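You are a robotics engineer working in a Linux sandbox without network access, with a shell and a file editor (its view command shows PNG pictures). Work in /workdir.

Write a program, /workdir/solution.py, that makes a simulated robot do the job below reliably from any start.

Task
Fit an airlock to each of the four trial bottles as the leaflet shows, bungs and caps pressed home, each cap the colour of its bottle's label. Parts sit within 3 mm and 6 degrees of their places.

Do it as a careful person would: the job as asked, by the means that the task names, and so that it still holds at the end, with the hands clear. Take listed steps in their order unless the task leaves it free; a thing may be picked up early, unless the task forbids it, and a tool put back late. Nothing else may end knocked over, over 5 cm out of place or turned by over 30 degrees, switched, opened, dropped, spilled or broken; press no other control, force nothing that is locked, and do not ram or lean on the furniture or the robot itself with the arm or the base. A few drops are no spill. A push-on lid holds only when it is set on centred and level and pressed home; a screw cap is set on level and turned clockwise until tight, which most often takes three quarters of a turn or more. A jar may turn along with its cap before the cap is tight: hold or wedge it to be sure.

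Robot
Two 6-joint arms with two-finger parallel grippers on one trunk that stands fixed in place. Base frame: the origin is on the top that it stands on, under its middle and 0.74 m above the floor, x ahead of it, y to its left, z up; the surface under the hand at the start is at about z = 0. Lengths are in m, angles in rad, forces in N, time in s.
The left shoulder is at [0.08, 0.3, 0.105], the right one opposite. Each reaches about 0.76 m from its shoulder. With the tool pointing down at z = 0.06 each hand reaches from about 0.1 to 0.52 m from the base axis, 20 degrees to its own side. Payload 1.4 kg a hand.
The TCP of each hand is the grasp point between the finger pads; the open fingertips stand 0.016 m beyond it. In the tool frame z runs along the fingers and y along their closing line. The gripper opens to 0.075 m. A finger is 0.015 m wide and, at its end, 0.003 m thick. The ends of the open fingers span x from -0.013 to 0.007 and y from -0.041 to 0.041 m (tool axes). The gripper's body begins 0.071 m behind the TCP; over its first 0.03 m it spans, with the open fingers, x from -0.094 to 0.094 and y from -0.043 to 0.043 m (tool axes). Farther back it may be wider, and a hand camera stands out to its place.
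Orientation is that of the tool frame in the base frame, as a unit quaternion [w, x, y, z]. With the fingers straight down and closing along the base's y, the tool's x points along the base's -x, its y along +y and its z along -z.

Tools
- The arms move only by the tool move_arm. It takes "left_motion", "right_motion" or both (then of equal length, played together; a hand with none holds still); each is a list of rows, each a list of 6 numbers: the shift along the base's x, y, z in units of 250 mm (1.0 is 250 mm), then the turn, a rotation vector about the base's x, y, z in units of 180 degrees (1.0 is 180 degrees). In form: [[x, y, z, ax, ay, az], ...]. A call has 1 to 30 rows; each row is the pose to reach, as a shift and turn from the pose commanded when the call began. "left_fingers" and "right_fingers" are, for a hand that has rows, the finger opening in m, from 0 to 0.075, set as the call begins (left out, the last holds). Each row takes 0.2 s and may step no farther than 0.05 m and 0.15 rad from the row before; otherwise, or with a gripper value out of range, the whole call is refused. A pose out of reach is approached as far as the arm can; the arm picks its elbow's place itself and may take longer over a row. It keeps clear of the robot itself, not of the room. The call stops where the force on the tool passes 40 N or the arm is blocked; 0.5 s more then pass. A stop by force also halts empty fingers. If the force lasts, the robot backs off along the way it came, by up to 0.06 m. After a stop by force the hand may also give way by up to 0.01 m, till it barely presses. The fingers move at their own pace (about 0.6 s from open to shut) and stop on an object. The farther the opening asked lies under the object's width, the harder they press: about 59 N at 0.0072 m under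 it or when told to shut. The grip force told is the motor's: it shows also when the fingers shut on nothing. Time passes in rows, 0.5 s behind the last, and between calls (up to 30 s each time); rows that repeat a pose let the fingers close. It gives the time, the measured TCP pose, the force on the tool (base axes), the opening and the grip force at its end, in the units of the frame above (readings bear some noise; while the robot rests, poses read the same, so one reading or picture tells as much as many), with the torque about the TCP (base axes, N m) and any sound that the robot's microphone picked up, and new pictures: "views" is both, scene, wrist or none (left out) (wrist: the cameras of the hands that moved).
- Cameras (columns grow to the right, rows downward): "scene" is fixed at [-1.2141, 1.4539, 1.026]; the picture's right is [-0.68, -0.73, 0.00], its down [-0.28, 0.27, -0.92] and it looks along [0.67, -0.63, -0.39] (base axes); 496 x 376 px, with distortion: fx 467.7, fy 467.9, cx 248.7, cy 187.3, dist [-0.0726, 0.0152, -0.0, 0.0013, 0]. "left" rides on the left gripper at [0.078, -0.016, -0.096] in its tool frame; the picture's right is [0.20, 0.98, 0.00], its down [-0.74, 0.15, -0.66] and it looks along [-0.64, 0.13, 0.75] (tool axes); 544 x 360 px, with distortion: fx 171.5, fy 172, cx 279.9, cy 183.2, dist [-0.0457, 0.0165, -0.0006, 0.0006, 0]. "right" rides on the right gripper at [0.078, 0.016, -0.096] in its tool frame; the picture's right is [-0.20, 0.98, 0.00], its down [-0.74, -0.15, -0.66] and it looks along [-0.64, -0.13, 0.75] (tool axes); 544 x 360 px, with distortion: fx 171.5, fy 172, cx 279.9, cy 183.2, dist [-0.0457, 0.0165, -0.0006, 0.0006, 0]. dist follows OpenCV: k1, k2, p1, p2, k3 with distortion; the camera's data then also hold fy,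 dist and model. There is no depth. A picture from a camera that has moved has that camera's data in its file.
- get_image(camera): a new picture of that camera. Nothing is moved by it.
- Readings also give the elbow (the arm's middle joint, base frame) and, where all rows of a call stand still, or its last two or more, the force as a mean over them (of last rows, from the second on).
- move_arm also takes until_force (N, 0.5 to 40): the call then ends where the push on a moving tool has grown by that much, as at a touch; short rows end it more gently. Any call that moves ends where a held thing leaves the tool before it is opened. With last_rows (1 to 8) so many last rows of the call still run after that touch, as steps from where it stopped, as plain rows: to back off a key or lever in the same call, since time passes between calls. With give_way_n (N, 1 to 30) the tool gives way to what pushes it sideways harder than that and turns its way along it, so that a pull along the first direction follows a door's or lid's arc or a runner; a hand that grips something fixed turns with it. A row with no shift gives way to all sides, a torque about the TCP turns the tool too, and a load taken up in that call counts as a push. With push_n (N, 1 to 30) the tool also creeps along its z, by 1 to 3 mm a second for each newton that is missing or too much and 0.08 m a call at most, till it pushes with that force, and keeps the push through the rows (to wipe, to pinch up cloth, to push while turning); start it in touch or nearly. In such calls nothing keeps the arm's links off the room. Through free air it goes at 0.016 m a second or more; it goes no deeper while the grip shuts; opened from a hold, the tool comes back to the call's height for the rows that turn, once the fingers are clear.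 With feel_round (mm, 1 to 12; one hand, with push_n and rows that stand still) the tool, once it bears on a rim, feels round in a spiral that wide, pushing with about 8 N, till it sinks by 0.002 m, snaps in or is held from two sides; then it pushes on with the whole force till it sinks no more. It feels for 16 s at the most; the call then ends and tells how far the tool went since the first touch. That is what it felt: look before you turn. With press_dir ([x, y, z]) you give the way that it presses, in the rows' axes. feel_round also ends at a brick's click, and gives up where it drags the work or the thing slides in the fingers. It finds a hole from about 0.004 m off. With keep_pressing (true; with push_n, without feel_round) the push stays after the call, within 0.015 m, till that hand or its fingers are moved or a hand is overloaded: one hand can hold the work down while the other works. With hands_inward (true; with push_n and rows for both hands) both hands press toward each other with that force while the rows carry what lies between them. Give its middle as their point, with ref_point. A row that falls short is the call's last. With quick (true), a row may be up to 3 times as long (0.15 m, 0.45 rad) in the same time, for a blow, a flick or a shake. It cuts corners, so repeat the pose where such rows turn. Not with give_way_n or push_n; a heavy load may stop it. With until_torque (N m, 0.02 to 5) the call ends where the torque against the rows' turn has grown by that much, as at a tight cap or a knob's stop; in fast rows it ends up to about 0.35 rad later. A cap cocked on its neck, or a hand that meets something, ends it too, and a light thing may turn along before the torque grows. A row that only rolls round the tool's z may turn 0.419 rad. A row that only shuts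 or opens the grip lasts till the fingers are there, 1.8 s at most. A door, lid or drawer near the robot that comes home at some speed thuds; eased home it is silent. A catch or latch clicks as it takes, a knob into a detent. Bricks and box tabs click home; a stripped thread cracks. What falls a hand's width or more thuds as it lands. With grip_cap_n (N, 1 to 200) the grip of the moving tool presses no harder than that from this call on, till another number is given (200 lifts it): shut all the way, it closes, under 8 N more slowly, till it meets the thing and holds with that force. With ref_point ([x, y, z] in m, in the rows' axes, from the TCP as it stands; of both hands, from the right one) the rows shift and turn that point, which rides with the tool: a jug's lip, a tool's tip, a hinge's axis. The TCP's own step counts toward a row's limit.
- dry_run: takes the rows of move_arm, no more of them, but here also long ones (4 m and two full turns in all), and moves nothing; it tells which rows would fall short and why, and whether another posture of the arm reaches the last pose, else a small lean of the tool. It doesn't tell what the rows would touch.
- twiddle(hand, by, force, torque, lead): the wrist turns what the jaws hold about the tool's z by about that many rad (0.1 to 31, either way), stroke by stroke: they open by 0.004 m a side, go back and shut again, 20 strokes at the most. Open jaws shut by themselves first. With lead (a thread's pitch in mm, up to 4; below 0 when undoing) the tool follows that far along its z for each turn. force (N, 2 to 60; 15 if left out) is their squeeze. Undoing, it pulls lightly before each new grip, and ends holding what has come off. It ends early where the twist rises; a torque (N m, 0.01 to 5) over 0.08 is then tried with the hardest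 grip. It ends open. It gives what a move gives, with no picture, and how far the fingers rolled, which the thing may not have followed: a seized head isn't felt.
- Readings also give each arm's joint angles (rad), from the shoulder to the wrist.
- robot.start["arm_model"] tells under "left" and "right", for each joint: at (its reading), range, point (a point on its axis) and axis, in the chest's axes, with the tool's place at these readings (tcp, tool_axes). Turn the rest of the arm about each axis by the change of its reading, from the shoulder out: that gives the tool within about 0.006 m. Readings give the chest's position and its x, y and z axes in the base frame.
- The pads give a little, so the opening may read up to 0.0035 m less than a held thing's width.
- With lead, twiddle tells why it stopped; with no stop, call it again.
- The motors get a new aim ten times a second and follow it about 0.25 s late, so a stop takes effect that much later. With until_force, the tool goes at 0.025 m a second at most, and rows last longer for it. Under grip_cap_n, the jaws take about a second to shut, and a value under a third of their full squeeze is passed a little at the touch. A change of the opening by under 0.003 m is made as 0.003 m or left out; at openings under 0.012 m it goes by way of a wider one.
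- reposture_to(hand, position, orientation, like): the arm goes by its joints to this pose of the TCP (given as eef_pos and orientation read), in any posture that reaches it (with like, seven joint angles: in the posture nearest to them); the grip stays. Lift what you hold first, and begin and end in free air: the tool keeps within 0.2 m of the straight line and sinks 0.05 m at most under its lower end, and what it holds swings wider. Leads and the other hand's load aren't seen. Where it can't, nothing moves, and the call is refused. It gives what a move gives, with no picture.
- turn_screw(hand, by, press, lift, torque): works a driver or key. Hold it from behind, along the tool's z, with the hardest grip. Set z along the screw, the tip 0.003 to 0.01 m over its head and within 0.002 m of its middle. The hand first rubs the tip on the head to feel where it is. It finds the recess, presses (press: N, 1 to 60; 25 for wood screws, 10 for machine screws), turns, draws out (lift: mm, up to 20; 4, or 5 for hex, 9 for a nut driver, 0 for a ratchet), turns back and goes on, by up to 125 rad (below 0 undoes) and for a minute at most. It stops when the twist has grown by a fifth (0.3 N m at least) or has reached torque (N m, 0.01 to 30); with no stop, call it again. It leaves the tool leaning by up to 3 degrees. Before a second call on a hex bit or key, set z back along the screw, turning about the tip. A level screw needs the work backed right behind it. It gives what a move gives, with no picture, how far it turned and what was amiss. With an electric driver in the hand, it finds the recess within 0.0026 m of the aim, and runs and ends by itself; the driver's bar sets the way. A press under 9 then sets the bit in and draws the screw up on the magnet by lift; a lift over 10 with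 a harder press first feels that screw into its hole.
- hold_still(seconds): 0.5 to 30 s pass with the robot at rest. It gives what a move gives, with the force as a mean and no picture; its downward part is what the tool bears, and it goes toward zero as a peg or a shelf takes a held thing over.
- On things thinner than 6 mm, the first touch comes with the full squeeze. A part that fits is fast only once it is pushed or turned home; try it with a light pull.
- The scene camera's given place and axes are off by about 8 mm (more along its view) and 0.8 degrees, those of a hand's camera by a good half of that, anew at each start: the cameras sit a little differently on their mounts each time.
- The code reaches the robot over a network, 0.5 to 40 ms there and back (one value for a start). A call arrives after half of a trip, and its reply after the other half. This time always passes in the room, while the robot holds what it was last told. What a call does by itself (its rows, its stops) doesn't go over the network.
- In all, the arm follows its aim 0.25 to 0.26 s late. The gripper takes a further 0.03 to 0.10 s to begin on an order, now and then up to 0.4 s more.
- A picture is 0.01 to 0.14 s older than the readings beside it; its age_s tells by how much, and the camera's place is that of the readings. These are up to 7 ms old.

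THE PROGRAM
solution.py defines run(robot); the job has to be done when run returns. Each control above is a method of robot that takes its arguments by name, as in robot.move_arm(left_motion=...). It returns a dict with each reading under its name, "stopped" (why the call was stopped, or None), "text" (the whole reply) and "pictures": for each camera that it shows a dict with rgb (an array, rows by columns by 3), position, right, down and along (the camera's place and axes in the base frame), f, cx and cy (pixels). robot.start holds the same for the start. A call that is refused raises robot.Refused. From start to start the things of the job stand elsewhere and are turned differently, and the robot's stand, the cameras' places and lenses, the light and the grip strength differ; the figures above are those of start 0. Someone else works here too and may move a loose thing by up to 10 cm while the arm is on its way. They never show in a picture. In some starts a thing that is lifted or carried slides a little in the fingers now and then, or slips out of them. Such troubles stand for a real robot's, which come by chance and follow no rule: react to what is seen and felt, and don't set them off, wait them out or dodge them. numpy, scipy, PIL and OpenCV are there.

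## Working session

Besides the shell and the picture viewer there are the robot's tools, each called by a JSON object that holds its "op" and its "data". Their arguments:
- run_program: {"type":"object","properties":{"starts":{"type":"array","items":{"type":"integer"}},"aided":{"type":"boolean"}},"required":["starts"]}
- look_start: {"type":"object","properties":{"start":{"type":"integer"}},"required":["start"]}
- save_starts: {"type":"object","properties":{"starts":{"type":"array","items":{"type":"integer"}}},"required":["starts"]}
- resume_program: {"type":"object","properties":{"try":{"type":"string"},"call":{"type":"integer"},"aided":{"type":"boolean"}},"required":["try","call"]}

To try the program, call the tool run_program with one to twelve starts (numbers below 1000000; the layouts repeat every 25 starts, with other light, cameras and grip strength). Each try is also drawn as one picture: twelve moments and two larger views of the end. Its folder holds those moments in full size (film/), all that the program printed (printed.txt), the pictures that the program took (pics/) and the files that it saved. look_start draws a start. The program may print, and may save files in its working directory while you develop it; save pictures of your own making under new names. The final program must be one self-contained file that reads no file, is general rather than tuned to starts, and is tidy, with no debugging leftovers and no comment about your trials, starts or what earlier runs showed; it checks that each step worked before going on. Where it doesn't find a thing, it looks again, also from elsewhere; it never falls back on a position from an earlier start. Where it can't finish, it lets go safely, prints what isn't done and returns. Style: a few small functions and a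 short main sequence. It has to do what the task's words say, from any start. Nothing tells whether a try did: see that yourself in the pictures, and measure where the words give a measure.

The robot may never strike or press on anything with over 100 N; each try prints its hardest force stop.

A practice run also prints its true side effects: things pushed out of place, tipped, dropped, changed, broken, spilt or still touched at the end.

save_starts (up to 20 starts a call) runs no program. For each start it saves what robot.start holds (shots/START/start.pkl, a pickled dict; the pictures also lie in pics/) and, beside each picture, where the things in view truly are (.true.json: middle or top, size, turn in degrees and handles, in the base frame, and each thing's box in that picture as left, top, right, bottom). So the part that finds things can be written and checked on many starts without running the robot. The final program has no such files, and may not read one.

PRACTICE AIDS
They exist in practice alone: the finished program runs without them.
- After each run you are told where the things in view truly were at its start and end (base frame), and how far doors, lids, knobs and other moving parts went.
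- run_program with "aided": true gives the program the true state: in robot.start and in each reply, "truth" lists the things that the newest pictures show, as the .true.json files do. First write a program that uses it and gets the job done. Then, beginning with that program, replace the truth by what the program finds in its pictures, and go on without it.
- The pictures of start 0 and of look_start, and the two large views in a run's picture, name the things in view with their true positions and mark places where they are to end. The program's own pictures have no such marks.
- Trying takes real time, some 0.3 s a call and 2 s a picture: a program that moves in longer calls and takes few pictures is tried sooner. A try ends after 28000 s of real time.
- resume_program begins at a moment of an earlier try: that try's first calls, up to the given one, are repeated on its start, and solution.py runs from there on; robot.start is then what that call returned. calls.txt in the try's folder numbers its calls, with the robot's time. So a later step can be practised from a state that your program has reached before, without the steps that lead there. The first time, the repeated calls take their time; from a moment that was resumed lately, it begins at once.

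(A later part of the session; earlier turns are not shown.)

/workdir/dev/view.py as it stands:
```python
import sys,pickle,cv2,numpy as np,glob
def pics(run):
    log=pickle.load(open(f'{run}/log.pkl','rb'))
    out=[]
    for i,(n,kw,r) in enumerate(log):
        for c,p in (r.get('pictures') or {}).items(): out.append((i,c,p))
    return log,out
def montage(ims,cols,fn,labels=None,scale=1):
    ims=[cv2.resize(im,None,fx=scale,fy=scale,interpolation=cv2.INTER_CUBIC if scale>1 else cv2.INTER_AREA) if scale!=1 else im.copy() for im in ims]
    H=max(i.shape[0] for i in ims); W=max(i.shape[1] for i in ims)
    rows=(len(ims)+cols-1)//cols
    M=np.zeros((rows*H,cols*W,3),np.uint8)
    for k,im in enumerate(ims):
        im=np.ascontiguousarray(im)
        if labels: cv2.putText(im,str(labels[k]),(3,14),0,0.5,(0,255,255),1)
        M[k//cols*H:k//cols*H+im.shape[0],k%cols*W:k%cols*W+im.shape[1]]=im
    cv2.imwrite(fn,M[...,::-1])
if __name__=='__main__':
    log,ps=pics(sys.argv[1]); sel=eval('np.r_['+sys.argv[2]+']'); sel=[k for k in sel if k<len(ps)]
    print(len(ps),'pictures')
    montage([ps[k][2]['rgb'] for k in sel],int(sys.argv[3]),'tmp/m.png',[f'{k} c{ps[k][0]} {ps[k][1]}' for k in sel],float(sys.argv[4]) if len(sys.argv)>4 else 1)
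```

```bash
cd /workdir && cat src/j_skills* src/k_main* dev/trace.py dev/tail_log.py dev/lib.py
```

```text
# ---------------------------------------------------------------------------- taking and putting down

SLIDE = np.array([0.004, 0.0008, 0.004, 0.02, 0.15, 0.02])      # how a part may lie off in the fingers
STRAY = np.repeat([0.0015, 0.008], 3)                           # how a hand may be off in an odd posture
HOPS = np.vstack([np.zeros(3), 0.0022 * turn(np.radians([0, 180, 60, 240, 120, 300])[:, None] * UP)[:, 0]])


def without_spin(old, new):
    """The new pose of a round part, turned about its axis to lie nearest to the old one."""
    angle = np.arccos(np.clip(old[:3, 2] @ new[:3, 2], -1, 1))
    return nudged(old, np.r_[new[:3, 3] - old[:3, 3], angle * unit(np.cross(old[:3, 2], new[:3, 2]))])


def look_closely(bench, part, view):
    """Measure a loose part anew. Returns whether it lies just where it was thought to."""
    old, others = part.pose, bench.things(without=part)
    slides = RANDOM.normal(0, 1, (8, 100, 6)) * [[[0.005, 0.005, 0, tilt, tilt, 0.15]] for tilt in [0, 0.2] * 4]
    if refine(part, nudged(old, slides), [view], Scene(others)) < 0.25:
        bench.loose.remove(part)
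        bench.not_there.append(part)
        raise Trouble(f"the {part.kind.name} is not where it was seen", part.place)
    snap_to_edges(part, view, others)
    part.pose = without_spin(old, part.pose)
    return length(part.place - old[:3, 3]) < 0.006 and part.axis @ old[:3, 2] > 0.985


def find_closed_end(bench, cup):
    for view in bench.look_at(cup.place + 0.015 * UP, cup.axis, 0.15):
        look_closely(bench, cup, view)
        turn_closed_end_up(cup, [view], Scene(bench.things(without=cup)))
    cup.sure = True


def take(bench, move):
    """Pick the part up. Returns False, with nothing touched, if a close look calls for a new plan."""
    arm, part = move.arm, move.part
    if not part.sure:
        return find_closed_end(bench, part)
    arm.set_fingers(2 * (move.radius + ROOM))
    bench.go(arm, arm.model.joints(shifted(part.pose @ move.grasp, LIFT * UP)))
    if not look_closely(bench, part, bench.look(arm)):
        return False
    tool = part.pose @ move.grasp
    arm.glide(shifted(tool, 0.004 * UP))
    if arm.tool[2, 3] > tool[2, 3] + 0.012:
        bench.loose.remove(part)
        raise Trouble("the fingers came down on something", part.place)
    arm.settle(tool, tolerance=0.001)
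    bench.loose.remove(part)
    arm.grab(part, move.radius)
    arm.glide(shifted(arm.tool, LIFT * UP))
    return True


def easiest(bench, arm, goals, force=0):
    """Of these goals for the held part, each turned any way about its axis, the easiest to reach."""
    goals = (goals[..., None, :, :] @ frame(np.zeros(3), turn(YAWS[:, None] * UP))).reshape(-1, 4, 4)
    ease = comfort(arm, goals @ inverse(arm.grip), arm.radius, Scene(bench.things()), force)
    if not ease.any():
        raise Trouble(f"the {arm.load.kind.name} lies badly in the fingers")
    return goals[ease.argmax()]


def let_go(bench, arm, pose, parts):
    arm.set_fingers(2 * arm.radius + 1.5 * ROOM)
    arm.load.pose = pose
    parts.append(arm.load)
    arm.load = None
    bench.back_off(arm)


def set_down(bench, arm, goals):
    goal = easiest(bench, arm, goals)
    bench.go(arm, arm.tool_joints(shifted(goal, LIFT * UP)))
    arm.glide(goal @ inverse(arm.grip), pace=0.008)
    let_go(bench, arm, goal, bench.loose)


# ---------------------------------------------------------------------------- fitting


def rough_grip(arm, views):
    """The grip that fits the views best, should the part have slid or swivelled between the fingers."""
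    slides = np.mgrid[-2:2.1:0.33, 0:1, -2:2.1:0.33, 0:1, -3:3.1:0.3, 0:1].reshape(6, -1).T
    grips = nudged(arm.grip, slides * SLIDE)
    scores = edge_match(arm.load, arm.tool @ grips, views)
    return grips[np.argmax(scores - 0.025 * length(slides))]


def find_in_hand(bench, arm, views):
    """Measure the grip, together with how far each camera strays from where it is thought to be.

    The first view is the holding hand's. Returns the motion from where that hand is thought to be to where it is.
    """
    part, axes, pick = arm.load, np.kron(np.eye(2), arm.tool[:3, :3]), np.eye(len(views) + 1)
    views[0].pose = arm.tool @ arm.model.mount
    for view in views[1:]:
        arm.blank_out(view)
    part.pose = arm.tool @ rough_grip(arm, views)
    poses, pivot, state = np.array([each.pose for each in [part] + views]), frame(part.place), np.zeros((len(pick), 6))
    trust = block_diag(axes @ np.diag(SLIDE ** -2) @ axes.T, *[np.diag(STRAY ** -2)] * len(views))
    for reach in (6, 4, 3, 2, 2):
        scene, weight, pull = Scene(bench.things() + [part]), trust, -trust @ state.ravel()
        for view, own in zip(views, pick[1:]):
            for things, mix in ((bench.landmarks(), -own), ([part], pick[0] + pick[1] - own)):
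                more = softened(*edge_evidence(view, things, scene, reach, pivot[:3, 3]), PLAY / 2)
                weight, pull = weight + np.kron(np.outer(mix, mix), more[0]), pull + np.kron(mix, more[1])
        state += np.linalg.solve(weight, pull).reshape(-1, 6)
        slid, *strays = nudged(pivot, state) @ inverse(pivot)
        for each, pose in zip([part] + views, ([strays[0] @ slid] + strays) @ poses):
            each.pose = pose
    arm.grip = without_spin(arm.grip, inverse(arm.tool) @ slid @ poses[0])
    return strays[0]


def line_up(bench, arm, goal):
    """Hold the part over the goal and look at it with both hands. Returns the goal as this arm has to aim for it."""
    kind, tip = arm.load.kind, np.array([0, 0, -arm.load.kind.half_length, 1])
    for _ in range(4):
        goal, old = easiest(bench, arm, goal, kind.push), arm.grip
        bench.go(arm, arm.tool_joints(shifted(goal, (kind.entry + 0.018) * UP)))
        from_aside = bench.look_at((arm.tool @ old @ tip)[:3], arm.tool[:3, 1], 0.15)
        stray = find_in_hand(bench, arm, [bench.look(arm)] + from_aside)
        if length((arm.grip - old) @ tip) < 0.006 and arm.grip[:3, 2] @ old[:3, 2] > 0.995:
            return inverse(stray) @ goal
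    raise Trouble(f"the {kind.name} does not lie still in the fingers")


def slide_in(arm, goal):
    """Lower the part to the goal. If it comes to stand on a rim instead, lift it again and return False."""
    kind, over = arm.load.kind, shifted(goal, (arm.load.kind.entry + 0.004) * UP) @ inverse(arm.grip)
    arm.settle(over, carry(arm.grip, -kind.half_length * UP[None])[0])
    for height, allowed in ((kind.entry - 0.014, kind.entry - 0.0055), (0, 0.007)):
        arm.glide(shifted(arm.tool, (goal[2, 3] + height - arm.held()[0].place[2]) * UP), pace=0.006)
        if arm.held()[0].place[2] > goal[2, 3] + allowed:
            arm.glide(shifted(over, 0.008 * UP))
            return False
    return True


def press_home(arm):
    """Press ever harder until a push fit snaps. Returns whether the part is home."""
    kind, joints = arm.load.kind, joints_for(arm.aim)
    point = (arm.model.tool(joints) @ arm.grip)[:3, 3]
    for force in np.arange(10, 1.4 * kind.push, 5):
        if "snap" not in arm.heard:
            arm.press(joints, point, force)
    arm.press(joints, point, 0)
    return "snap" in arm.heard or kind in (BODY, CUP)


def grip_anew(arm, goal):
    """Take a fresh hold of a part that stands in its seat, with the fingertips well above the seat's rim."""
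    part, arm.load = arm.load, None
    arm.set_fingers(2 * arm.radius + ROOM)
    part.pose = goal
    rise = goal[2, 3] + part.kind.grips[0, 0] + 0.001 - carry(arm.tool, FINGERTIP)[:, 2].min()
    arm.settle(shifted(arm.tool, rise * UP), tolerance=0.001)
    arm.grab(part, arm.radius)


def insert(bench, arm, goal):
    for hops in (HOPS[:1], HOPS, 1.5 * HOPS):
        aim, arm.heard = line_up(bench, arm, goal), ""
        if any(slide_in(arm, shifted(aim, hop)) for hop in hops):
            if not press_home(arm):
                grip_anew(arm, aim)
            if "snap" in arm.heard or arm.load.kind in (BODY, CUP) or press_home(arm):
                return let_go(bench, arm, goal, bench.fitted)
            bench.back_off(arm)
    raise Trouble(f"the {arm.load.kind.name} does not go home")


def recover(bench, near):
    """Get both hands empty and clear, and look for what has gone astray."""
    for arm in bench.arms:
        if arm.load and not arm.holds():
            near = arm.held()[0].place * [1, 1, 0] + 0.02 * UP
            arm.set_fingers(2 * (arm.radius + ROOM))
            arm.load = None
        bench.back_off(arm)
        if arm.load:
            set_down(bench, arm, spare_poses(bench, arm.held()[0]))
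    bench.search(near)


def fit(bench, kind, colour, neck):
    """Fit one part at a neck, trying again after any trouble. Returns whether it is done."""
    goal, near = frame(neck + kind.seat * UP), None
    for _ in range(12):
        try:
            if near is not None:
                recover(bench, near)
            parts, near = [part for part in bench.loose if part.colour == colour], None
            if not parts:
                raise Trouble(f"no {kind.name} is in sight")
            move = plan(bench, parts, goal)
            if take(bench, move):
                if move.goal is goal:
                    insert(bench, move.arm, goal)
                    return True
                set_down(bench, move.arm, move.goal)
        except Trouble as trouble:
            print(trouble)
            near = trouble.place
    return False
# ---------------------------------------------------------------------------- the job


def run(robot):
    bench = Bench(robot)
    labels, undone = bench.survey(), {}
    bench.search(BLOCK.place + 0.05 * UP)
    for kind in (BUNG, BODY, CUP, CAP):
        for neck, label in reversed(list(zip(NECKS, labels))):
            if label not in undone and not fit(bench, kind, label if kind is CAP else kind.name, neck):
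                undone[label] = kind.name
    for arm in bench.arms:
        bench.travel(arm, posture(arm, REST))
    for label, name in undone.items():
        print(f"Not done: the {label} bottle's airlock, from its {name} on.")


# ---- dev tracing (not part of the final program)
import traceback
def wrap(name,after=None,before=None,owner=None):
    f=getattr(owner,name) if owner else globals()[name]
    def g(*a,**k):
        if before: before(*a,**k)
        r=f(*a,**k)
        if after: after(r,*a,**k)
        return r
    setattr(owner,name,g) if owner else globals().__setitem__(name,g)
LOG=[]; G={}
def note(*a):
    r=G['robot']; LOG.append(f"c{r.n} t{r.last['time']:.0f} "+' '.join(map(str,a)))
def tn(part): return true_near(G['bench'],part) or ''
wrap('__init__',lambda r,b,robot:G.update(bench=b),owner=Bench)
wrap('__init__',lambda r,t,what,*a:note('TROUBLE',what),owner=Trouble)
wrap('plan',lambda m,b,parts,goal:note('plan',m.arm.side,m.part.colour,m.part.place*1000,f'tilt {np.degrees(np.arccos(m.part.axis[2].clip(-1,1))):.0f} pitch {np.degrees(np.arctan2(-m.grasp[2,0],-m.grasp[2,2])):.0f} merit {m.merit:.2f}','goal' if m.goal is goal else f'DETOUR {m.goal[:3,3]*1000}'))
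wrap('refine',lambda r,*a,**k:G.update(score=r))
wrap('look_closely',lambda r,b,p,v:note('  close',r,f"{G['score']:.2f}",tn(p)),lambda b,p,v:G.update(old=p.pose))
wrap('turn_closed_end_up',lambda r,p,*a:note('  end',f'{r:.2f}',p.place*1000,p.axis))
wrap('grab',lambda r,a,*_:note('  grab',f'w {a.opening*1000:.1f} g {gripf(a):.0f}'),owner=Arm)
wrap('viewpoint',lambda r,b,a,place,axis,d:note('  view',a.side,f'{r[0]:.2f}',(a.model.camera(r[1])[:3,3]-place)*1000,f'dq {length(r[1]-a.joints):.1f}') if not a.load else 0,owner=Bench)
def _fih(r,b,a,v):
    note('  hand',len(v),(step_between(G['grip'],a.grip)*SC)[[0,1,2,4]],tn(a.load))
    G.setdefault('hands',[]).append(dict(n=G['robot'].n,kind=a.load.kind.name,colour=a.load.colour,tool=a.tool,old=G['grip'],new=a.grip,side=a.side,opening=a.opening,mount=a.model.mount,fitted=[(p.kind.name,p.pose) for p in b.fitted],cams=[a.side,b.other(a).side],views=[(x.pose,x.joints,x.table_colour) for x in v],truth=G['robot'].truth,origin=board_origin(b)))
wrap('find_in_hand',_fih,lambda b,a,v:G.update(grip=a.grip))
wrap('glide',lambda r,a,*_,**k:G.setdefault('gl',[]).append(a.load and (a.held()[0].place,force(a)[2])),owner=Arm)
wrap('slide_in',lambda r,a,goal:note('  slide',r,*[f'{(p-goal[:3,3])*1000}/{f:.0f}' for p,f in G['gl'][:None if r else -1]]),lambda *a:G.update(gl=[]))
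wrap('grip_anew',lambda r,*a:note('  REGRIP'))
wrap('press',lambda r,a,j,p,f:G.setdefault('pr',[]).append(f"{f:.0f}:{a.held()[0].place[2]*1000:.0f}/{force(a)[2]:.0f}"),owner=Arm)
wrap('press_home',lambda r,a:note('  press',r,a.heard,*G.pop('pr',[])))
wrap('find_missing',lambda r,b,v:note('  missing',len(v),[c for k,c in b.missing()]),owner=Bench)
def _fit(r,b,kind,colour,neck):
    note('FIT',colour,r)
    if CHECKPOINTS: checkpoint(b,G['labels'])
wrap('fit',_fit)
def _sv(r,b):
    G['labels']=r; note('labels',r)
    if CHECKPOINTS: checkpoint(b,r)
wrap('survey',_sv,owner=Bench)
CHECKPOINTS=True; RESUME=None; _print=print; print=lambda *a:0
_run=run
def run(robot):
    G['robot']=robot=Logged(robot); t0=time.process_time()
    try:
        if RESUME:
            bench,labels=restore(robot,*RESUME); G.update(bench=bench,labels=labels); _fit0=fit; done=[len(bench.fitted)]
            def fit1(*a):
                done[0]-=1; return done[0]>=0 or _fit0(*a)
            bench.survey=lambda:labels
            globals().update(Bench=lambda r:bench,fit=fit1)
        _run(robot)
    except Exception: note(traceback.format_exc()[-900:]); _print(LOG[-1][-300:])
    finally:
        open('trace.txt','w').write('\n'.join(LOG)); pickle.dump(G.get('hands'),open('hands.pkl','wb')); robot.save()
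        _print(f"calls {robot.n} time {robot.last['time']:.0f} cpu {time.process_time()-t0:.0f} fitted {len(G['bench'].fitted)}")


import pickle, time, os, glob
np.set_printoptions(precision=1,suppress=True,linewidth=190)
SC=np.r_[[1000]*3,[57.3]*3]
class Logged:
    def __init__(s,robot):
        s.robot=robot; s.start=robot.start; s.Refused=robot.Refused; s.log=[('start',{},robot.start)]; s.last=robot.start; s.truth=robot.start.get('truth',[]); s.base=0
    def __getattr__(s,name):
        def call(**kw):
            r=getattr(s.robot,name)(**kw); s.log.append((name,kw,r))
            if 'time' in r: s.last=r
            if r.get('truth'): s.truth=r['truth']
            return r
        return call
    @property
    def n(s): return s.base+len(s.log)-1
    def save(s): pickle.dump(s.log,open('log.pkl','wb'))
class _P(pickle.Pickler):
    def persistent_id(s,o):
        if isinstance(o,Logged): return 'robot'
        if isinstance(o,type) and globals().get(o.__name__) is o: return o.__name__
        if isinstance(o,Kind): return o.name.upper()
        if isinstance(o,Thing):
            for k in ('MAT','TABLE','BLOCK','RACK'):
                if o is globals()[k]: return k
        if isinstance(o,np.ndarray) and o.dtype==np.float32 and o.shape==(360,544): return 'map'
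def checkpoint(bench,extra=None):
    robot=bench.arms[0].robot; state={k:v for k,v in bench.__dict__.items() if k!='survey'}
    _P(open(f'cp{robot.n}.pkl','wb')).dump((state,extra))
def restore(robot,run,n):
    class U(pickle.Unpickler):
        def persistent_load(s,k): return robot if k=='robot' else None if k=='map' else globals()[k]
    state,extra=U(open(f'/workdir/runs/{run}/cp{n}.pkl','rb')).load(); bench=Bench.__new__(Bench); bench.__dict__=state
    if robot is not None: robot.base=n
    return bench,extra
def board_origin(bench):
    a=bench.arms[0]; m=a.foot-a.model.foot[:3,3]
    return np.array([min((.305,.355),key=lambda x:abs(x-m[0])),min((-.05,0,.05),key=lambda y:abs(y-m[1])),0])
def true_near(bench,part):
    "error (mm) of the part's place against the newest truth, true tilt, own tilt"
    T=[t for t in bench.arms[0].robot.truth if t['name'].endswith(part.kind.name)]
    if not T: return None
    o=board_origin(bench); t=min(T,key=lambda t:length(np.array(t['centre'])-o-part.place))
    return f"err {(part.place+o-t['centre'])*1000} tilt {np.degrees(np.arccos(part.axis[2].clip(-1,1))):.1f}/{t['tilt']} true {(np.array(t['centre'])-o)*1000}"
def force(arm): r=arm.robot.last; return np.array(r[arm.side+'_wrist_force'])
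def gripf(arm): return arm.robot.last[arm.side+'_gripper_force']
import sys,pickle,glob,time,os
sys.path.insert(0,'/workdir/dev')
from view import pics,montage
for _f in sorted(glob.glob('/workdir/src/[a-y]_*.py')): exec(compile(open(_f).read(),_f,'exec'))
np.set_printoptions(precision=2,suppress=True,linewidth=190)
SC=np.r_[[1000]*3,[57.3]*3]
def read_pose(r,h): return frame(np.array(r[h+'_eef_pos'])-[.06,.3 if h=='left' else -.3,0],Rotation.from_quat(np.roll(r[h+'_orientation'],-1)).as_matrix())
def cam_of(p,h): return frame(p['position']-[.06,.3 if h=='left' else -.3,0],Rotation.from_matrix(np.array([p['right'],p['down'],p['along']]).T).as_matrix())
def draw(view,things,scene,sc=2,col=(0,255,0)):
    im=cv2.resize(view.image.clip(0,255).astype(np.uint8),None,fx=sc,fy=sc,interpolation=cv2.INTER_CUBIC)
    for t in things:
        for u in outline(view,t,scene)[1]:
            x,y=((u+.5)*sc-.5).round().astype(int); im[y,x]=col
            im[y:y+1+(sc>2),x:x+2]=col
    return im
class Replay:
    "Arms and calibrated survey views from a logged run"
    def __init__(s,run,n=11):
        s.name=run; s.log=pickle.load(open(run+'/log.pkl','rb')); s.start=s.log[0][2]; s.Refused=KeyError
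        s.arms={h:Arm(s,h) for h in('left','right')}; s.views={h:[] for h in s.arms}; s.truth={}
        for i,(name,kw,r) in enumerate(s.log):
            if 'time' in r and 'left_eef_pos' in r:
                for a in s.arms.values(): a.take(r)
            if all(len(v)>=n for v in s.views.values()): break
            for t in r.get('truth',[]): s.truth[tuple(t['centre'])]=t
            if name=='get_image' and kw['camera']!='scene':
                s.r=r; s.views[kw['camera']].append(s.arms[kw['camera']].look())
        s.at=i
    def get_image(s,camera): return s.r
    def calibrate(s):
        for h,a in s.arms.items():
            a.model.find_board(s.views[h]); a.model.fit(s.views[h],LANDMARKS[:3],Scene(FURNITURE),[28,22,16,12],False); a.model.fit(s.views[h],LANDMARKS,Scene(FURNITURE),[9,6,4,3,2,2])
        return s
def true_parts(R):
    "truth in the board frame: kind, colour, centre, tilt, yaw"
    lay=int(R.name.split('start')[-1])%25; T=dict(R.truth)
    for f in glob.glob(f'/workdir/shots/{lay}/pics/*.true.json'):
        import json; j=json.load(open(f)); j=j if isinstance(j,list) else j.get('things',j)
        for t in j: T.setdefault(tuple(t['centre']),t)
    a=R.arms['left']; m=a.foot-a.model.foot[:3,3]; mat=np.array([min((.305,.355),key=lambda x:abs(x-m[0])),min((-.05,0,.05),key=lambda y:abs(y-m[1])),0])
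    for t in T.values():
        if t['name']=='black work board': mat=np.array([*t['centre'][:2],0])
    out=[]
    for t in T.values():
        k=t['name'].split()[-1]; c=np.array(t['centre'])-mat
        if k in('bung','body','cup','cap') and not any(o[0]==k and length(o[2]-c)<.005 for o in out): out.append((k,t['name'].split()[0] if k=='cap' else k,c,t['tilt'],t['yaw']))
    return out
def prepared(run):
    R=Replay(run).calibrate(); S=Scene(FURNITURE)
    for h in R.views:
        c=table_colour(R.views[h],S)
        for v in R.views[h]: v.table_colour=c
    R.all=R.views['left']+R.views['right']; return R
def jacobian(q):
    T=tool_at(q); return np.array([step_between(T,tool_at(q+1e-5*e))/1e-5 for e in np.eye(6)]).T
def chain(*parts):
    out=[]
    for run,n in parts:
        log=pickle.load(open(f'runs/{run}/log.pkl','rb')); out+=log[(1 if out else 0):(n+1 if n else None)]
    return out
def cached(run):
    "views (calibrated), truth list, models of a survey run"
    fn='cache/'+os.path.basename(run)+'.pkl'
    if not os.path.exists(fn):
        R=prepared(run); V=[{**v.__dict__,'image':v.image.astype(np.float16),'maps':{}} for v in R.all]
        pickle.dump((V,true_parts(R),{h:a.model.__dict__ for h,a in R.arms.items()},{k:R.start[k] for k in R.start if k!='truth'}),open(fn,'wb'))
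    V,P,M,start=pickle.load(open(fn,'rb')); views=[]
    for d in V: v=View.__new__(View); v.__dict__=d; v.image=v.image.astype(np.float32); views.append(v)
    return views,P,M,start
def surveys(pat='*'):
    return sorted(r for p in pat.split(',') for r in glob.glob('runs/00[78]_start'+p)+glob.glob('surveys/*_start'+p))
def offline_bench(run):
    "a Bench with a survey's calibration and detected parts, arms at REST"
    views,P,M,start=cached(run)
    class R: pass
    R.start=start; b=Bench(R)
    for a in b.arms:
        a.model.__dict__=M[a.side]; a.joints=posture(a,REST); foot=a.model.foot[:3,3]*[1,1,0]
        b.fixtures+=[Thing(cone(0,.15,.055)+box(.045,.105,0,.025),frame(foot)),Thing(cone(0,.9,.04),frame(foot-a.foot))]
    b.fixtures.append(find_leaflet(views,Scene(FURNITURE))); b.views=views
    for k,c,p in pickle.load(open('cache/det'+run[-3:]+'.pkl','rb')):
        if k in('cup','cap') and p[2,2]<-.5: p=frame_along(p[:3,3],-p[:3,2])
        b.loose.append(Part(globals()[k.upper()],p,c))
    return b
KINDS={'bung':BUNG,'body':BODY,'cup':CUP,'cap':CAP}
def hand_cases(run):
    "in-hand looks of a traced run: dict with views (watcher first), true centre/tilt/yaw"
    log=pickle.load(open(f'{run}/log.pkl','rb')); H=pickle.load(open(f'{run}/hands.pkl','rb')); base=int(os.environ.get('BASE',0))
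    for h in H:
        ims=[(i,kw['camera'],r) for i,(n,kw,r) in enumerate(log[:h['n']-base+1]) if n=='get_image'][-len(h['views']):]; V=[]
        if 'cams' in h: ims=ims[::-1]
        for (i,cam,r),(pose,joints,tc) in zip(ims,h['views']):
            v=View(r['pictures'][cam],joints,pose); v.table_colour=tc; v.cam=cam; v.rgb=r['pictures'][cam]['rgb']; V.append(v)
        h['views']=V; p=(h['tool']@h['new'])[:3,3]; T=[t for t in h['truth'] if t['name'].endswith(h['kind'])]
        h['true']=min(T,key=lambda t:length(np.array(t['centre'])-h['origin']-p)) if T else None
    return H
def crop_at(view,things,place,half=70,sc=3,raw=False):
    im=draw(view,[] if raw else things,Scene(things),sc); x,y=(view.project(place[None])[0]*sc).astype(int); im=np.pad(im,[(600,600),(600,600),(0,0)]); x=np.clip(x,0,544*sc); y=np.clip(y,0,360*sc)
    return im[y+600-half*sc:y+600+half*sc,x+600-half*sc:x+600+half*sc]
```

```bash
cd /workdir && ls runs/020_start116 | head -40; grep -n "" runs/020_start116/trace.txt | awk -F: '{print}' | sed -n '/c38[0-9]/,$p' | cut -d: -f2- | head -70 | cut -c1-190
```

```text
calls.txt
cp103.pkl
cp127.pkl
cp150.pkl
cp1574.pkl
cp1639.pkl
cp174.pkl
cp1777.pkl
cp1789.pkl
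cp1963.pkl
cp226.pkl
cp277.pkl
cp350.pkl
cp373.pkl
cp395.pkl
cp56.pkl
cp80.pkl
film
film.png
hands.pkl
log.pkl
pics
printed.txt
solution.py
trace.txt
c381 t715   grab w 20.8 g 12
c384 t723   view right 0.72 [-133.2 -105.7  113.9] dq 2.4
c387 t728   hand 2 [-1.5  0.3 -2.8 -2.5] err [ 0.2  0.9 -0.2] tilt 3.1/1 true [-61. -42. 271.]
c392 t736   slide True [0.3 0.3 6. ]/1 [-0.5  0.2  0.1]/3
c393 t737   press True  0:227/1
c395 t744 FIT cup True
c395 t744 plan right cup [-105.  -216.7   28. ] tilt 0 pitch 45 merit 0.93 goal
c399 t752   close True 0.67 err [ 0.1 -0.5 -0. ] tilt 0.2/0 true [-104. -217.   28.]
c402 t759   grab w 21.0 g 11
c407 t772   view left 0.84 [-126.1   99.1   94.9] dq 1.4
c410 t776   hand 2 [-0.6 -0.  -1.4  1.1] err [-0.3 -1.9 -0.4] tilt 1.3/1 true [-59.  39. 268.]
c416 t786   slide False [ 1.1  3.7 18.5]/3
c417 t786   view left 0.95 [-124.3   97.6   99.5] dq 0.0
c419 t786   hand 2 [-1.6  0.1 -0.   0.4] err [-0.3 -1.1 -0.1] tilt 0.4/1 true [-60.  43. 263.]
c423 t793   slide False [ 1.6  2.8 19.1]/4
c428 t800   slide False [ 2.4  3.1 18.6]/4
c433 t808   slide False [ 2.3  4.2 18.7]/3
c440 t818   slide False [ 2.2  2.5 18.6]/3
c444 t824   slide False [ 2.8  3.2 18.5]/3
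c451 t834   slide False [ 2.   3.4 18.7]/4
c455 t840   slide False [ 2.6  3.3 18.2]/2
c456 t841   view left 0.96 [-124.9   98.    94.5] dq 0.0
c458 t841   hand 2 [ 0.5  0.1 -0.9  1.8] err [-0.6 -1.3  0.3] tilt 1.7/1 true [-60.  41. 267.]
c465 t852   slide False [ 3.8  3.7 19.1]/4
c471 t861   slide False [ 2.4  2.6 19.2]/4
c478 t871   slide False [ 3.1  3.8 21.5]/4
c484 t880   slide False [ 4.2  3.5 20.7]/5
c491 t891   slide False [ 1.   2.9 20.5]/5
c498 t901   slide False [ 0.7  1.  20.4]/5
c504 t910   slide False [ 1.3  2.9 20. ]/5
c504 t910 TROUBLE the cup does not go home
c511 t923 plan left cup [-205.   30.   19.] tilt 0 pitch 35 merit 0.96 goal
c517 t938   close False 0.66 err [-2.  -0.5 -0. ] tilt 0.1/0 true [-207.   24.   19.]
c517 t938 plan left cup [-209.    23.5   19. ] tilt 0 pitch 35 merit 0.96 goal
c520 t941   close True 0.62 err [-1.2  0.2 -0. ] tilt 0.2/0 true [-207.   24.   19.]
c524 t949   grab w 20.5 g 13
c527 t955   view right 0.69 [-158.2 -100.   104.4] dq 2.5
c530 t960   hand 2 [-0.6 -0.1  0.2 -1.5] err [-0.2  0.5  0.4] tilt 1.9/0 true [-61.  38. 266.]
c537 t972   slide False [ 2.6 -3.2 17.9]/6
c538 t973   view right 0.83 [-163.1  -97.9  116.5] dq 0.1
c541 t974   hand 2 [ 0.7  0.  -1.2  1.3] err [-1.9  0.2  0.6] tilt 1.7/4 true [-57.  41. 263.]
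c548 t985   slide False [ 4.  -4.1 18. ]/4
c555 t996   slide False [ 2.9 -3.1 17.8]/6
c562 t1006   slide False [ 3.5 -3.2 17.9]/5
c567 t1013   slide False [ 2.4 -2.5 17.8]/5
c573 t1022   slide False [ 2.8 -2.7 17.8]/5
c579 t1031   slide False [ 2.7 -3.  17.9]/5
c585 t1040   slide False [ 2.6 -3.4 17.8]/6
c586 t1041   view right 0.85 [-159.   -98.2  113.6] dq 0.0
c588 t1041   hand 2 [ 0.6 -0.2 -0.2  3.8] err [-0.2  0.9  0.3] tilt 3.5/7 true [-61.  41. 267.]
c591 t1046   slide False [ 3.3 -4.  18.2]/5
c596 t1054   slide False [ 2.7 -3.1 18.1]/4
c600 t1060   slide False [ 2.6 -2.3 18.2]/4
c605 t1067   slide False [ 3.2 -2.8 18. ]/4
c609 t1073   slide False [ 3.6 -2.3 18.3]/4
c616 t1083   slide False [ 2.5 -3.2 18.1]/5
c623 t1094   slide False [ 2.3 -3.8 18.1]/4
c623 t1094 TROUBLE the cup does not go home
c630 t1106 plan left cup [ 65. -60.  28.] tilt 0 pitch 35 merit 0.96 goal
c634 t1111   close True 0.44 err [ 0.1 -3.   0. ] tilt 0.1/0 true [ 67. -58.  28.]
c637 t1117   grab w 21.0 g 12
c640 t1124   view right 0.85 [-161.5  -98.2  113.8] dq 0.0
c642 t1124   hand 2 [ 1.1 -0.4 -1.6 -1.9] err [-1.5 -0.3  0. ] tilt 2.6/1 true [-61.  40. 267.]
c647 t1132   slide False [ 3.6 -1.9 17.3]/4
c648 t1133   view right 0.84 [-162.1 -101.3  116.7] dq 0.0
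c650 t1133   hand 2 [ 0.4  0.1 -0.8  2.7] err [-2.2 -0.4  0.7] tilt 3.1/4 true [-59.  42. 263.]
c655 t1141   slide False [ 3.6 -2.5 17.7]/5
c662 t1152   slide False [ 3.9 -2.6 17.6]/4
c667 t1159   slide False [ 4.1 -2.6 17.4]/6
c674 t1170   slide False [ 3.  -1.6 17.5]/5
```

```bash
cd /workdir && cat runs/020_start116/printed.txt | tail -5 | cut -c1-300; cat dev/view.py; sed -n 150,381p runs/020_start116/trace.txt | head -0; grep -v "view \|grab" runs/020_start116/trace.txt | sed -n '/c174 /,/c381/p' | cut -c1-150 | head -70
```

```text
Not done: the yellow bottle's airlock, from its cup on.
Not done: the blue bottle's airlock, from its cap on.
Not done: the green bottle's airlock, from its cap on.
Not done: the red bottle's airlock, from its cap on.
calls 1965 time 3127 cpu 119 fitted 11
import sys,pickle,cv2,numpy as np,glob
def pics(run):
    log=pickle.load(open(f'{run}/log.pkl','rb'))
    out=[]
    for i,(n,kw,r) in enumerate(log):
        for c,p in (r.get('pictures') or {}).items(): out.append((i,c,p))
    return log,out
def montage(ims,cols,fn,labels=None,scale=1):
    ims=[cv2.resize(im,None,fx=scale,fy=scale,interpolation=cv2.INTER_CUBIC if scale>1 else cv2.INTER_AREA) if scale!=1 else im.copy() for im in ims]
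    H=max(i.shape[0] for i in ims); W=max(i.shape[1] for i in ims)
    rows=(len(ims)+cols-1)//cols
    M=np.zeros((rows*H,cols*W,3),np.uint8)
    for k,im in enumerate(ims):
        im=np.ascontiguousarray(im)
        if labels: cv2.putText(im,str(labels[k]),(3,14),0,0.5,(0,255,255),1)
        M[k//cols*H:k//cols*H+im.shape[0],k%cols*W:k%cols*W+im.shape[1]]=im
    cv2.imwrite(fn,M[...,::-1])
if __name__=='__main__':
    log,ps=pics(sys.argv[1]); sel=eval('np.r_['+sys.argv[2]+']'); sel=[k for k in sel if k<len(ps)]
    print(len(ps),'pictures')
    montage([ps[k][2]['rgb'] for k in sel],int(sys.argv[3]),'tmp/m.png',[f'{k} c{ps[k][0]} {ps[k][1]}' for k in sel],float(sys.argv[4]) if len(sys.argv)>4 else 1)
c174 t325 FIT body True
c174 t325 plan left body [ 75.  343.3  25.8] tilt 90 pitch 90 merit 0.74 goal
c178 t332   close True 0.51 err [-0.1  1.2 -0.2] tilt 89.9/90 true [ 73. 344.  26.]
c187 t350   hand 2 [-0.4 -0.  -0.  -0.1] err [-1.1 -1.8  0.5] tilt 0.3/0 true [-57. -37. 226.]
c194 t361   slide False [-0.2  0.  22.5]/4
c197 t362   hand 2 [-0.   0.  -0.1  0.2] err [-1.1 -1.7  1.5] tilt 0.3/1 true [-59. -38. 223.]
c201 t369   slide False [-0.2 -0.3 24.8]/3
c207 t377   slide False [ 0.6  0.5 25.9]/4
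c214 t388   slide False [ 0.5 -0.9 22.8]/4
c221 t399   slide True [-0.3  0.8 16.4]/2 [-0.3  0.5  1.1]/3
c224 t405   press True  10:177/13 15:172/16 0:181/1
c226 t409 FIT body True
c226 t409 plan left body [-54.1 228.4  25.8] tilt 90 pitch -100 merit 0.48 DETOUR [-55. 450.  17.]
c231 t428   close True 0.53 err [-0.5  0.8 -0.2] tilt 89.8/90 true [-56. 227.  26.]
c240 t448 plan left body [-55. 450.  17.] tilt 90 pitch -45 merit 0.92 goal
c244 t454   close True 0.60 err [-0.9  2.3 -0.1] tilt 90.0/90 true [-55. 450.  17.]
c255 t476   hand 2 [-1.   0.3 -1.8 -0.6] err [-0.3 -2.1  2.1] tilt 1.9/2 true [-61.  42. 227.]
c262 t488   slide False [ 0.3  0.4 24.7]/5
c266 t490   hand 2 [0.4 0.1 0.3 0.4] err [ 0.2 -2.1  2.9] tilt 0.4/1 true [-59.  42. 219.]
c272 t500   slide True [ 0.4 -1.4 11.9]/1 [ 0.6 -1.2  2. ]/2
c275 t506   press True  10:180/12 15:179/17 0:183/2
c277 t509 FIT body True
c277 t509 plan left body [146.1 275.4  26. ] tilt 90 pitch -130 merit 0.10 DETOUR [-70. 285.  26.]
c283 t536   close True 0.46 err [ 0.4  0.4 -0.2] tilt 89.8/90 true [141. 275.  26.]
c292 t553 plan left body [-70. 285.  26.] tilt 90 pitch -80 merit 0.52 goal
c296 t558   close True 0.51 err [-1.   0.4 -0.1] tilt 89.9/90 true [-72. 283.  26.]
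c307 t587   hand 2 [ 1.7 -0.2 -2.9 -1.8] err [-1.1 -0.9  1.3] tilt 1.8/2 true [-61. 121. 229.]
c312 t595   slide False [-1.  -0.5 23. ]/3
c316 t601   hand 2 [ 0.1 -0.2  0.1 -0.1] err [-1.8 -0.3  1.5] tilt 0.5/2 true [-58. 123. 221.]
c321 t609   slide False [-1.2 -0.7 22.4]/3
c326 t616   slide False [-1.4 -0.7 24.5]/4
c329 t621   slide False [ 1.2 -0.6 21.5]/2
c336 t631   slide False [-1.2 -0.5 24.3]/5
c340 t637   slide False [-0.6 -2.2 22.1]/3
c345 t645   slide True [-1.  -0.  19.8]/2 [-0.8 -0.6  0.2]/2
c348 t652   press True  10:179/12 15:178/18 0:182/1
c350 t656 FIT body True
c350 t656 plan right cup [ -92.  -362.9   28. ] tilt 0 pitch 40 merit 0.94 goal
c354 t664   close True 0.85 err [ 0.4 -1.4  0. ] tilt 0.0/0 true [ -91. -363.   28.]
c364 t684   hand 2 [ 1.4  0.2 -1.6  1.1] err [-0.2  0.2 -0. ] tilt 1.0/1 true [ -61. -124.  266.]
c370 t693   slide True [-0.4 -0.6  3.5]/1 [ 0.1 -1.1 -0.7]/2
c371 t694   press True  0:227/1
c373 t697 FIT cup True
c373 t697 plan left cup [ -97.7 -263.2   28. ] tilt 0 pitch 35 merit 0.96 goal
c378 t709   close True 0.48 err [-1.3 -2.1  0. ] tilt 0.1/0 true [ -97. -263.   28.]
c387 t728   hand 2 [-1.5  0.3 -2.8 -2.5] err [ 0.2  0.9 -0.2] tilt 3.1/1 true [-61. -42. 271.]
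c392 t736   slide True [0.3 0.3 6. ]/1 [-0.5  0.2  0.1]/3
c393 t737   press True  0:227/1
c395 t744 FIT cup True
c395 t744 plan right cup [-105.  -216.7   28. ] tilt 0 pitch 45 merit 0.93 goal
c399 t752   close True 0.67 err [ 0.1 -0.5 -0. ] tilt 0.2/0 true [-104. -217.   28.]
c410 t776   hand 2 [-0.6 -0.  -1.4  1.1] err [-0.3 -1.9 -0.4] tilt 1.3/1 true [-59.  39. 268.]
c416 t786   slide False [ 1.1  3.7 18.5]/3
c419 t786   hand 2 [-1.6  0.1 -0.   0.4] err [-0.3 -1.1 -0.1] tilt 0.4/1 true [-60.  43. 263.]
c423 t793   slide False [ 1.6  2.8 19.1]/4
c428 t800   slide False [ 2.4  3.1 18.6]/4
c433 t808   slide False [ 2.3  4.2 18.7]/3
c440 t818   slide False [ 2.2  2.5 18.6]/3
c444 t824   slide False [ 2.8  3.2 18.5]/3
c451 t834   slide False [ 2.   3.4 18.7]/4
c455 t840   slide False [ 2.6  3.3 18.2]/2
c458 t841   hand 2 [ 0.5  0.1 -0.9  1.8] err [-0.6 -1.3  0.3] tilt 1.7/1 true [-60.  41. 267.]
c465 t852   slide False [ 3.8  3.7 19.1]/4
c471 t861   slide False [ 2.4  2.6 19.2]/4
c478 t871   slide False [ 3.1  3.8 21.5]/4
c484 t880   slide False [ 4.2  3.5 20.7]/5
c491 t891   slide False [ 1.   2.9 20.5]/5
c498 t901   slide False [ 0.7  1.  20.4]/5
c504 t910   slide False [ 1.3  2.9 20. ]/5
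c504 t910 TROUBLE the cup does not go home
```

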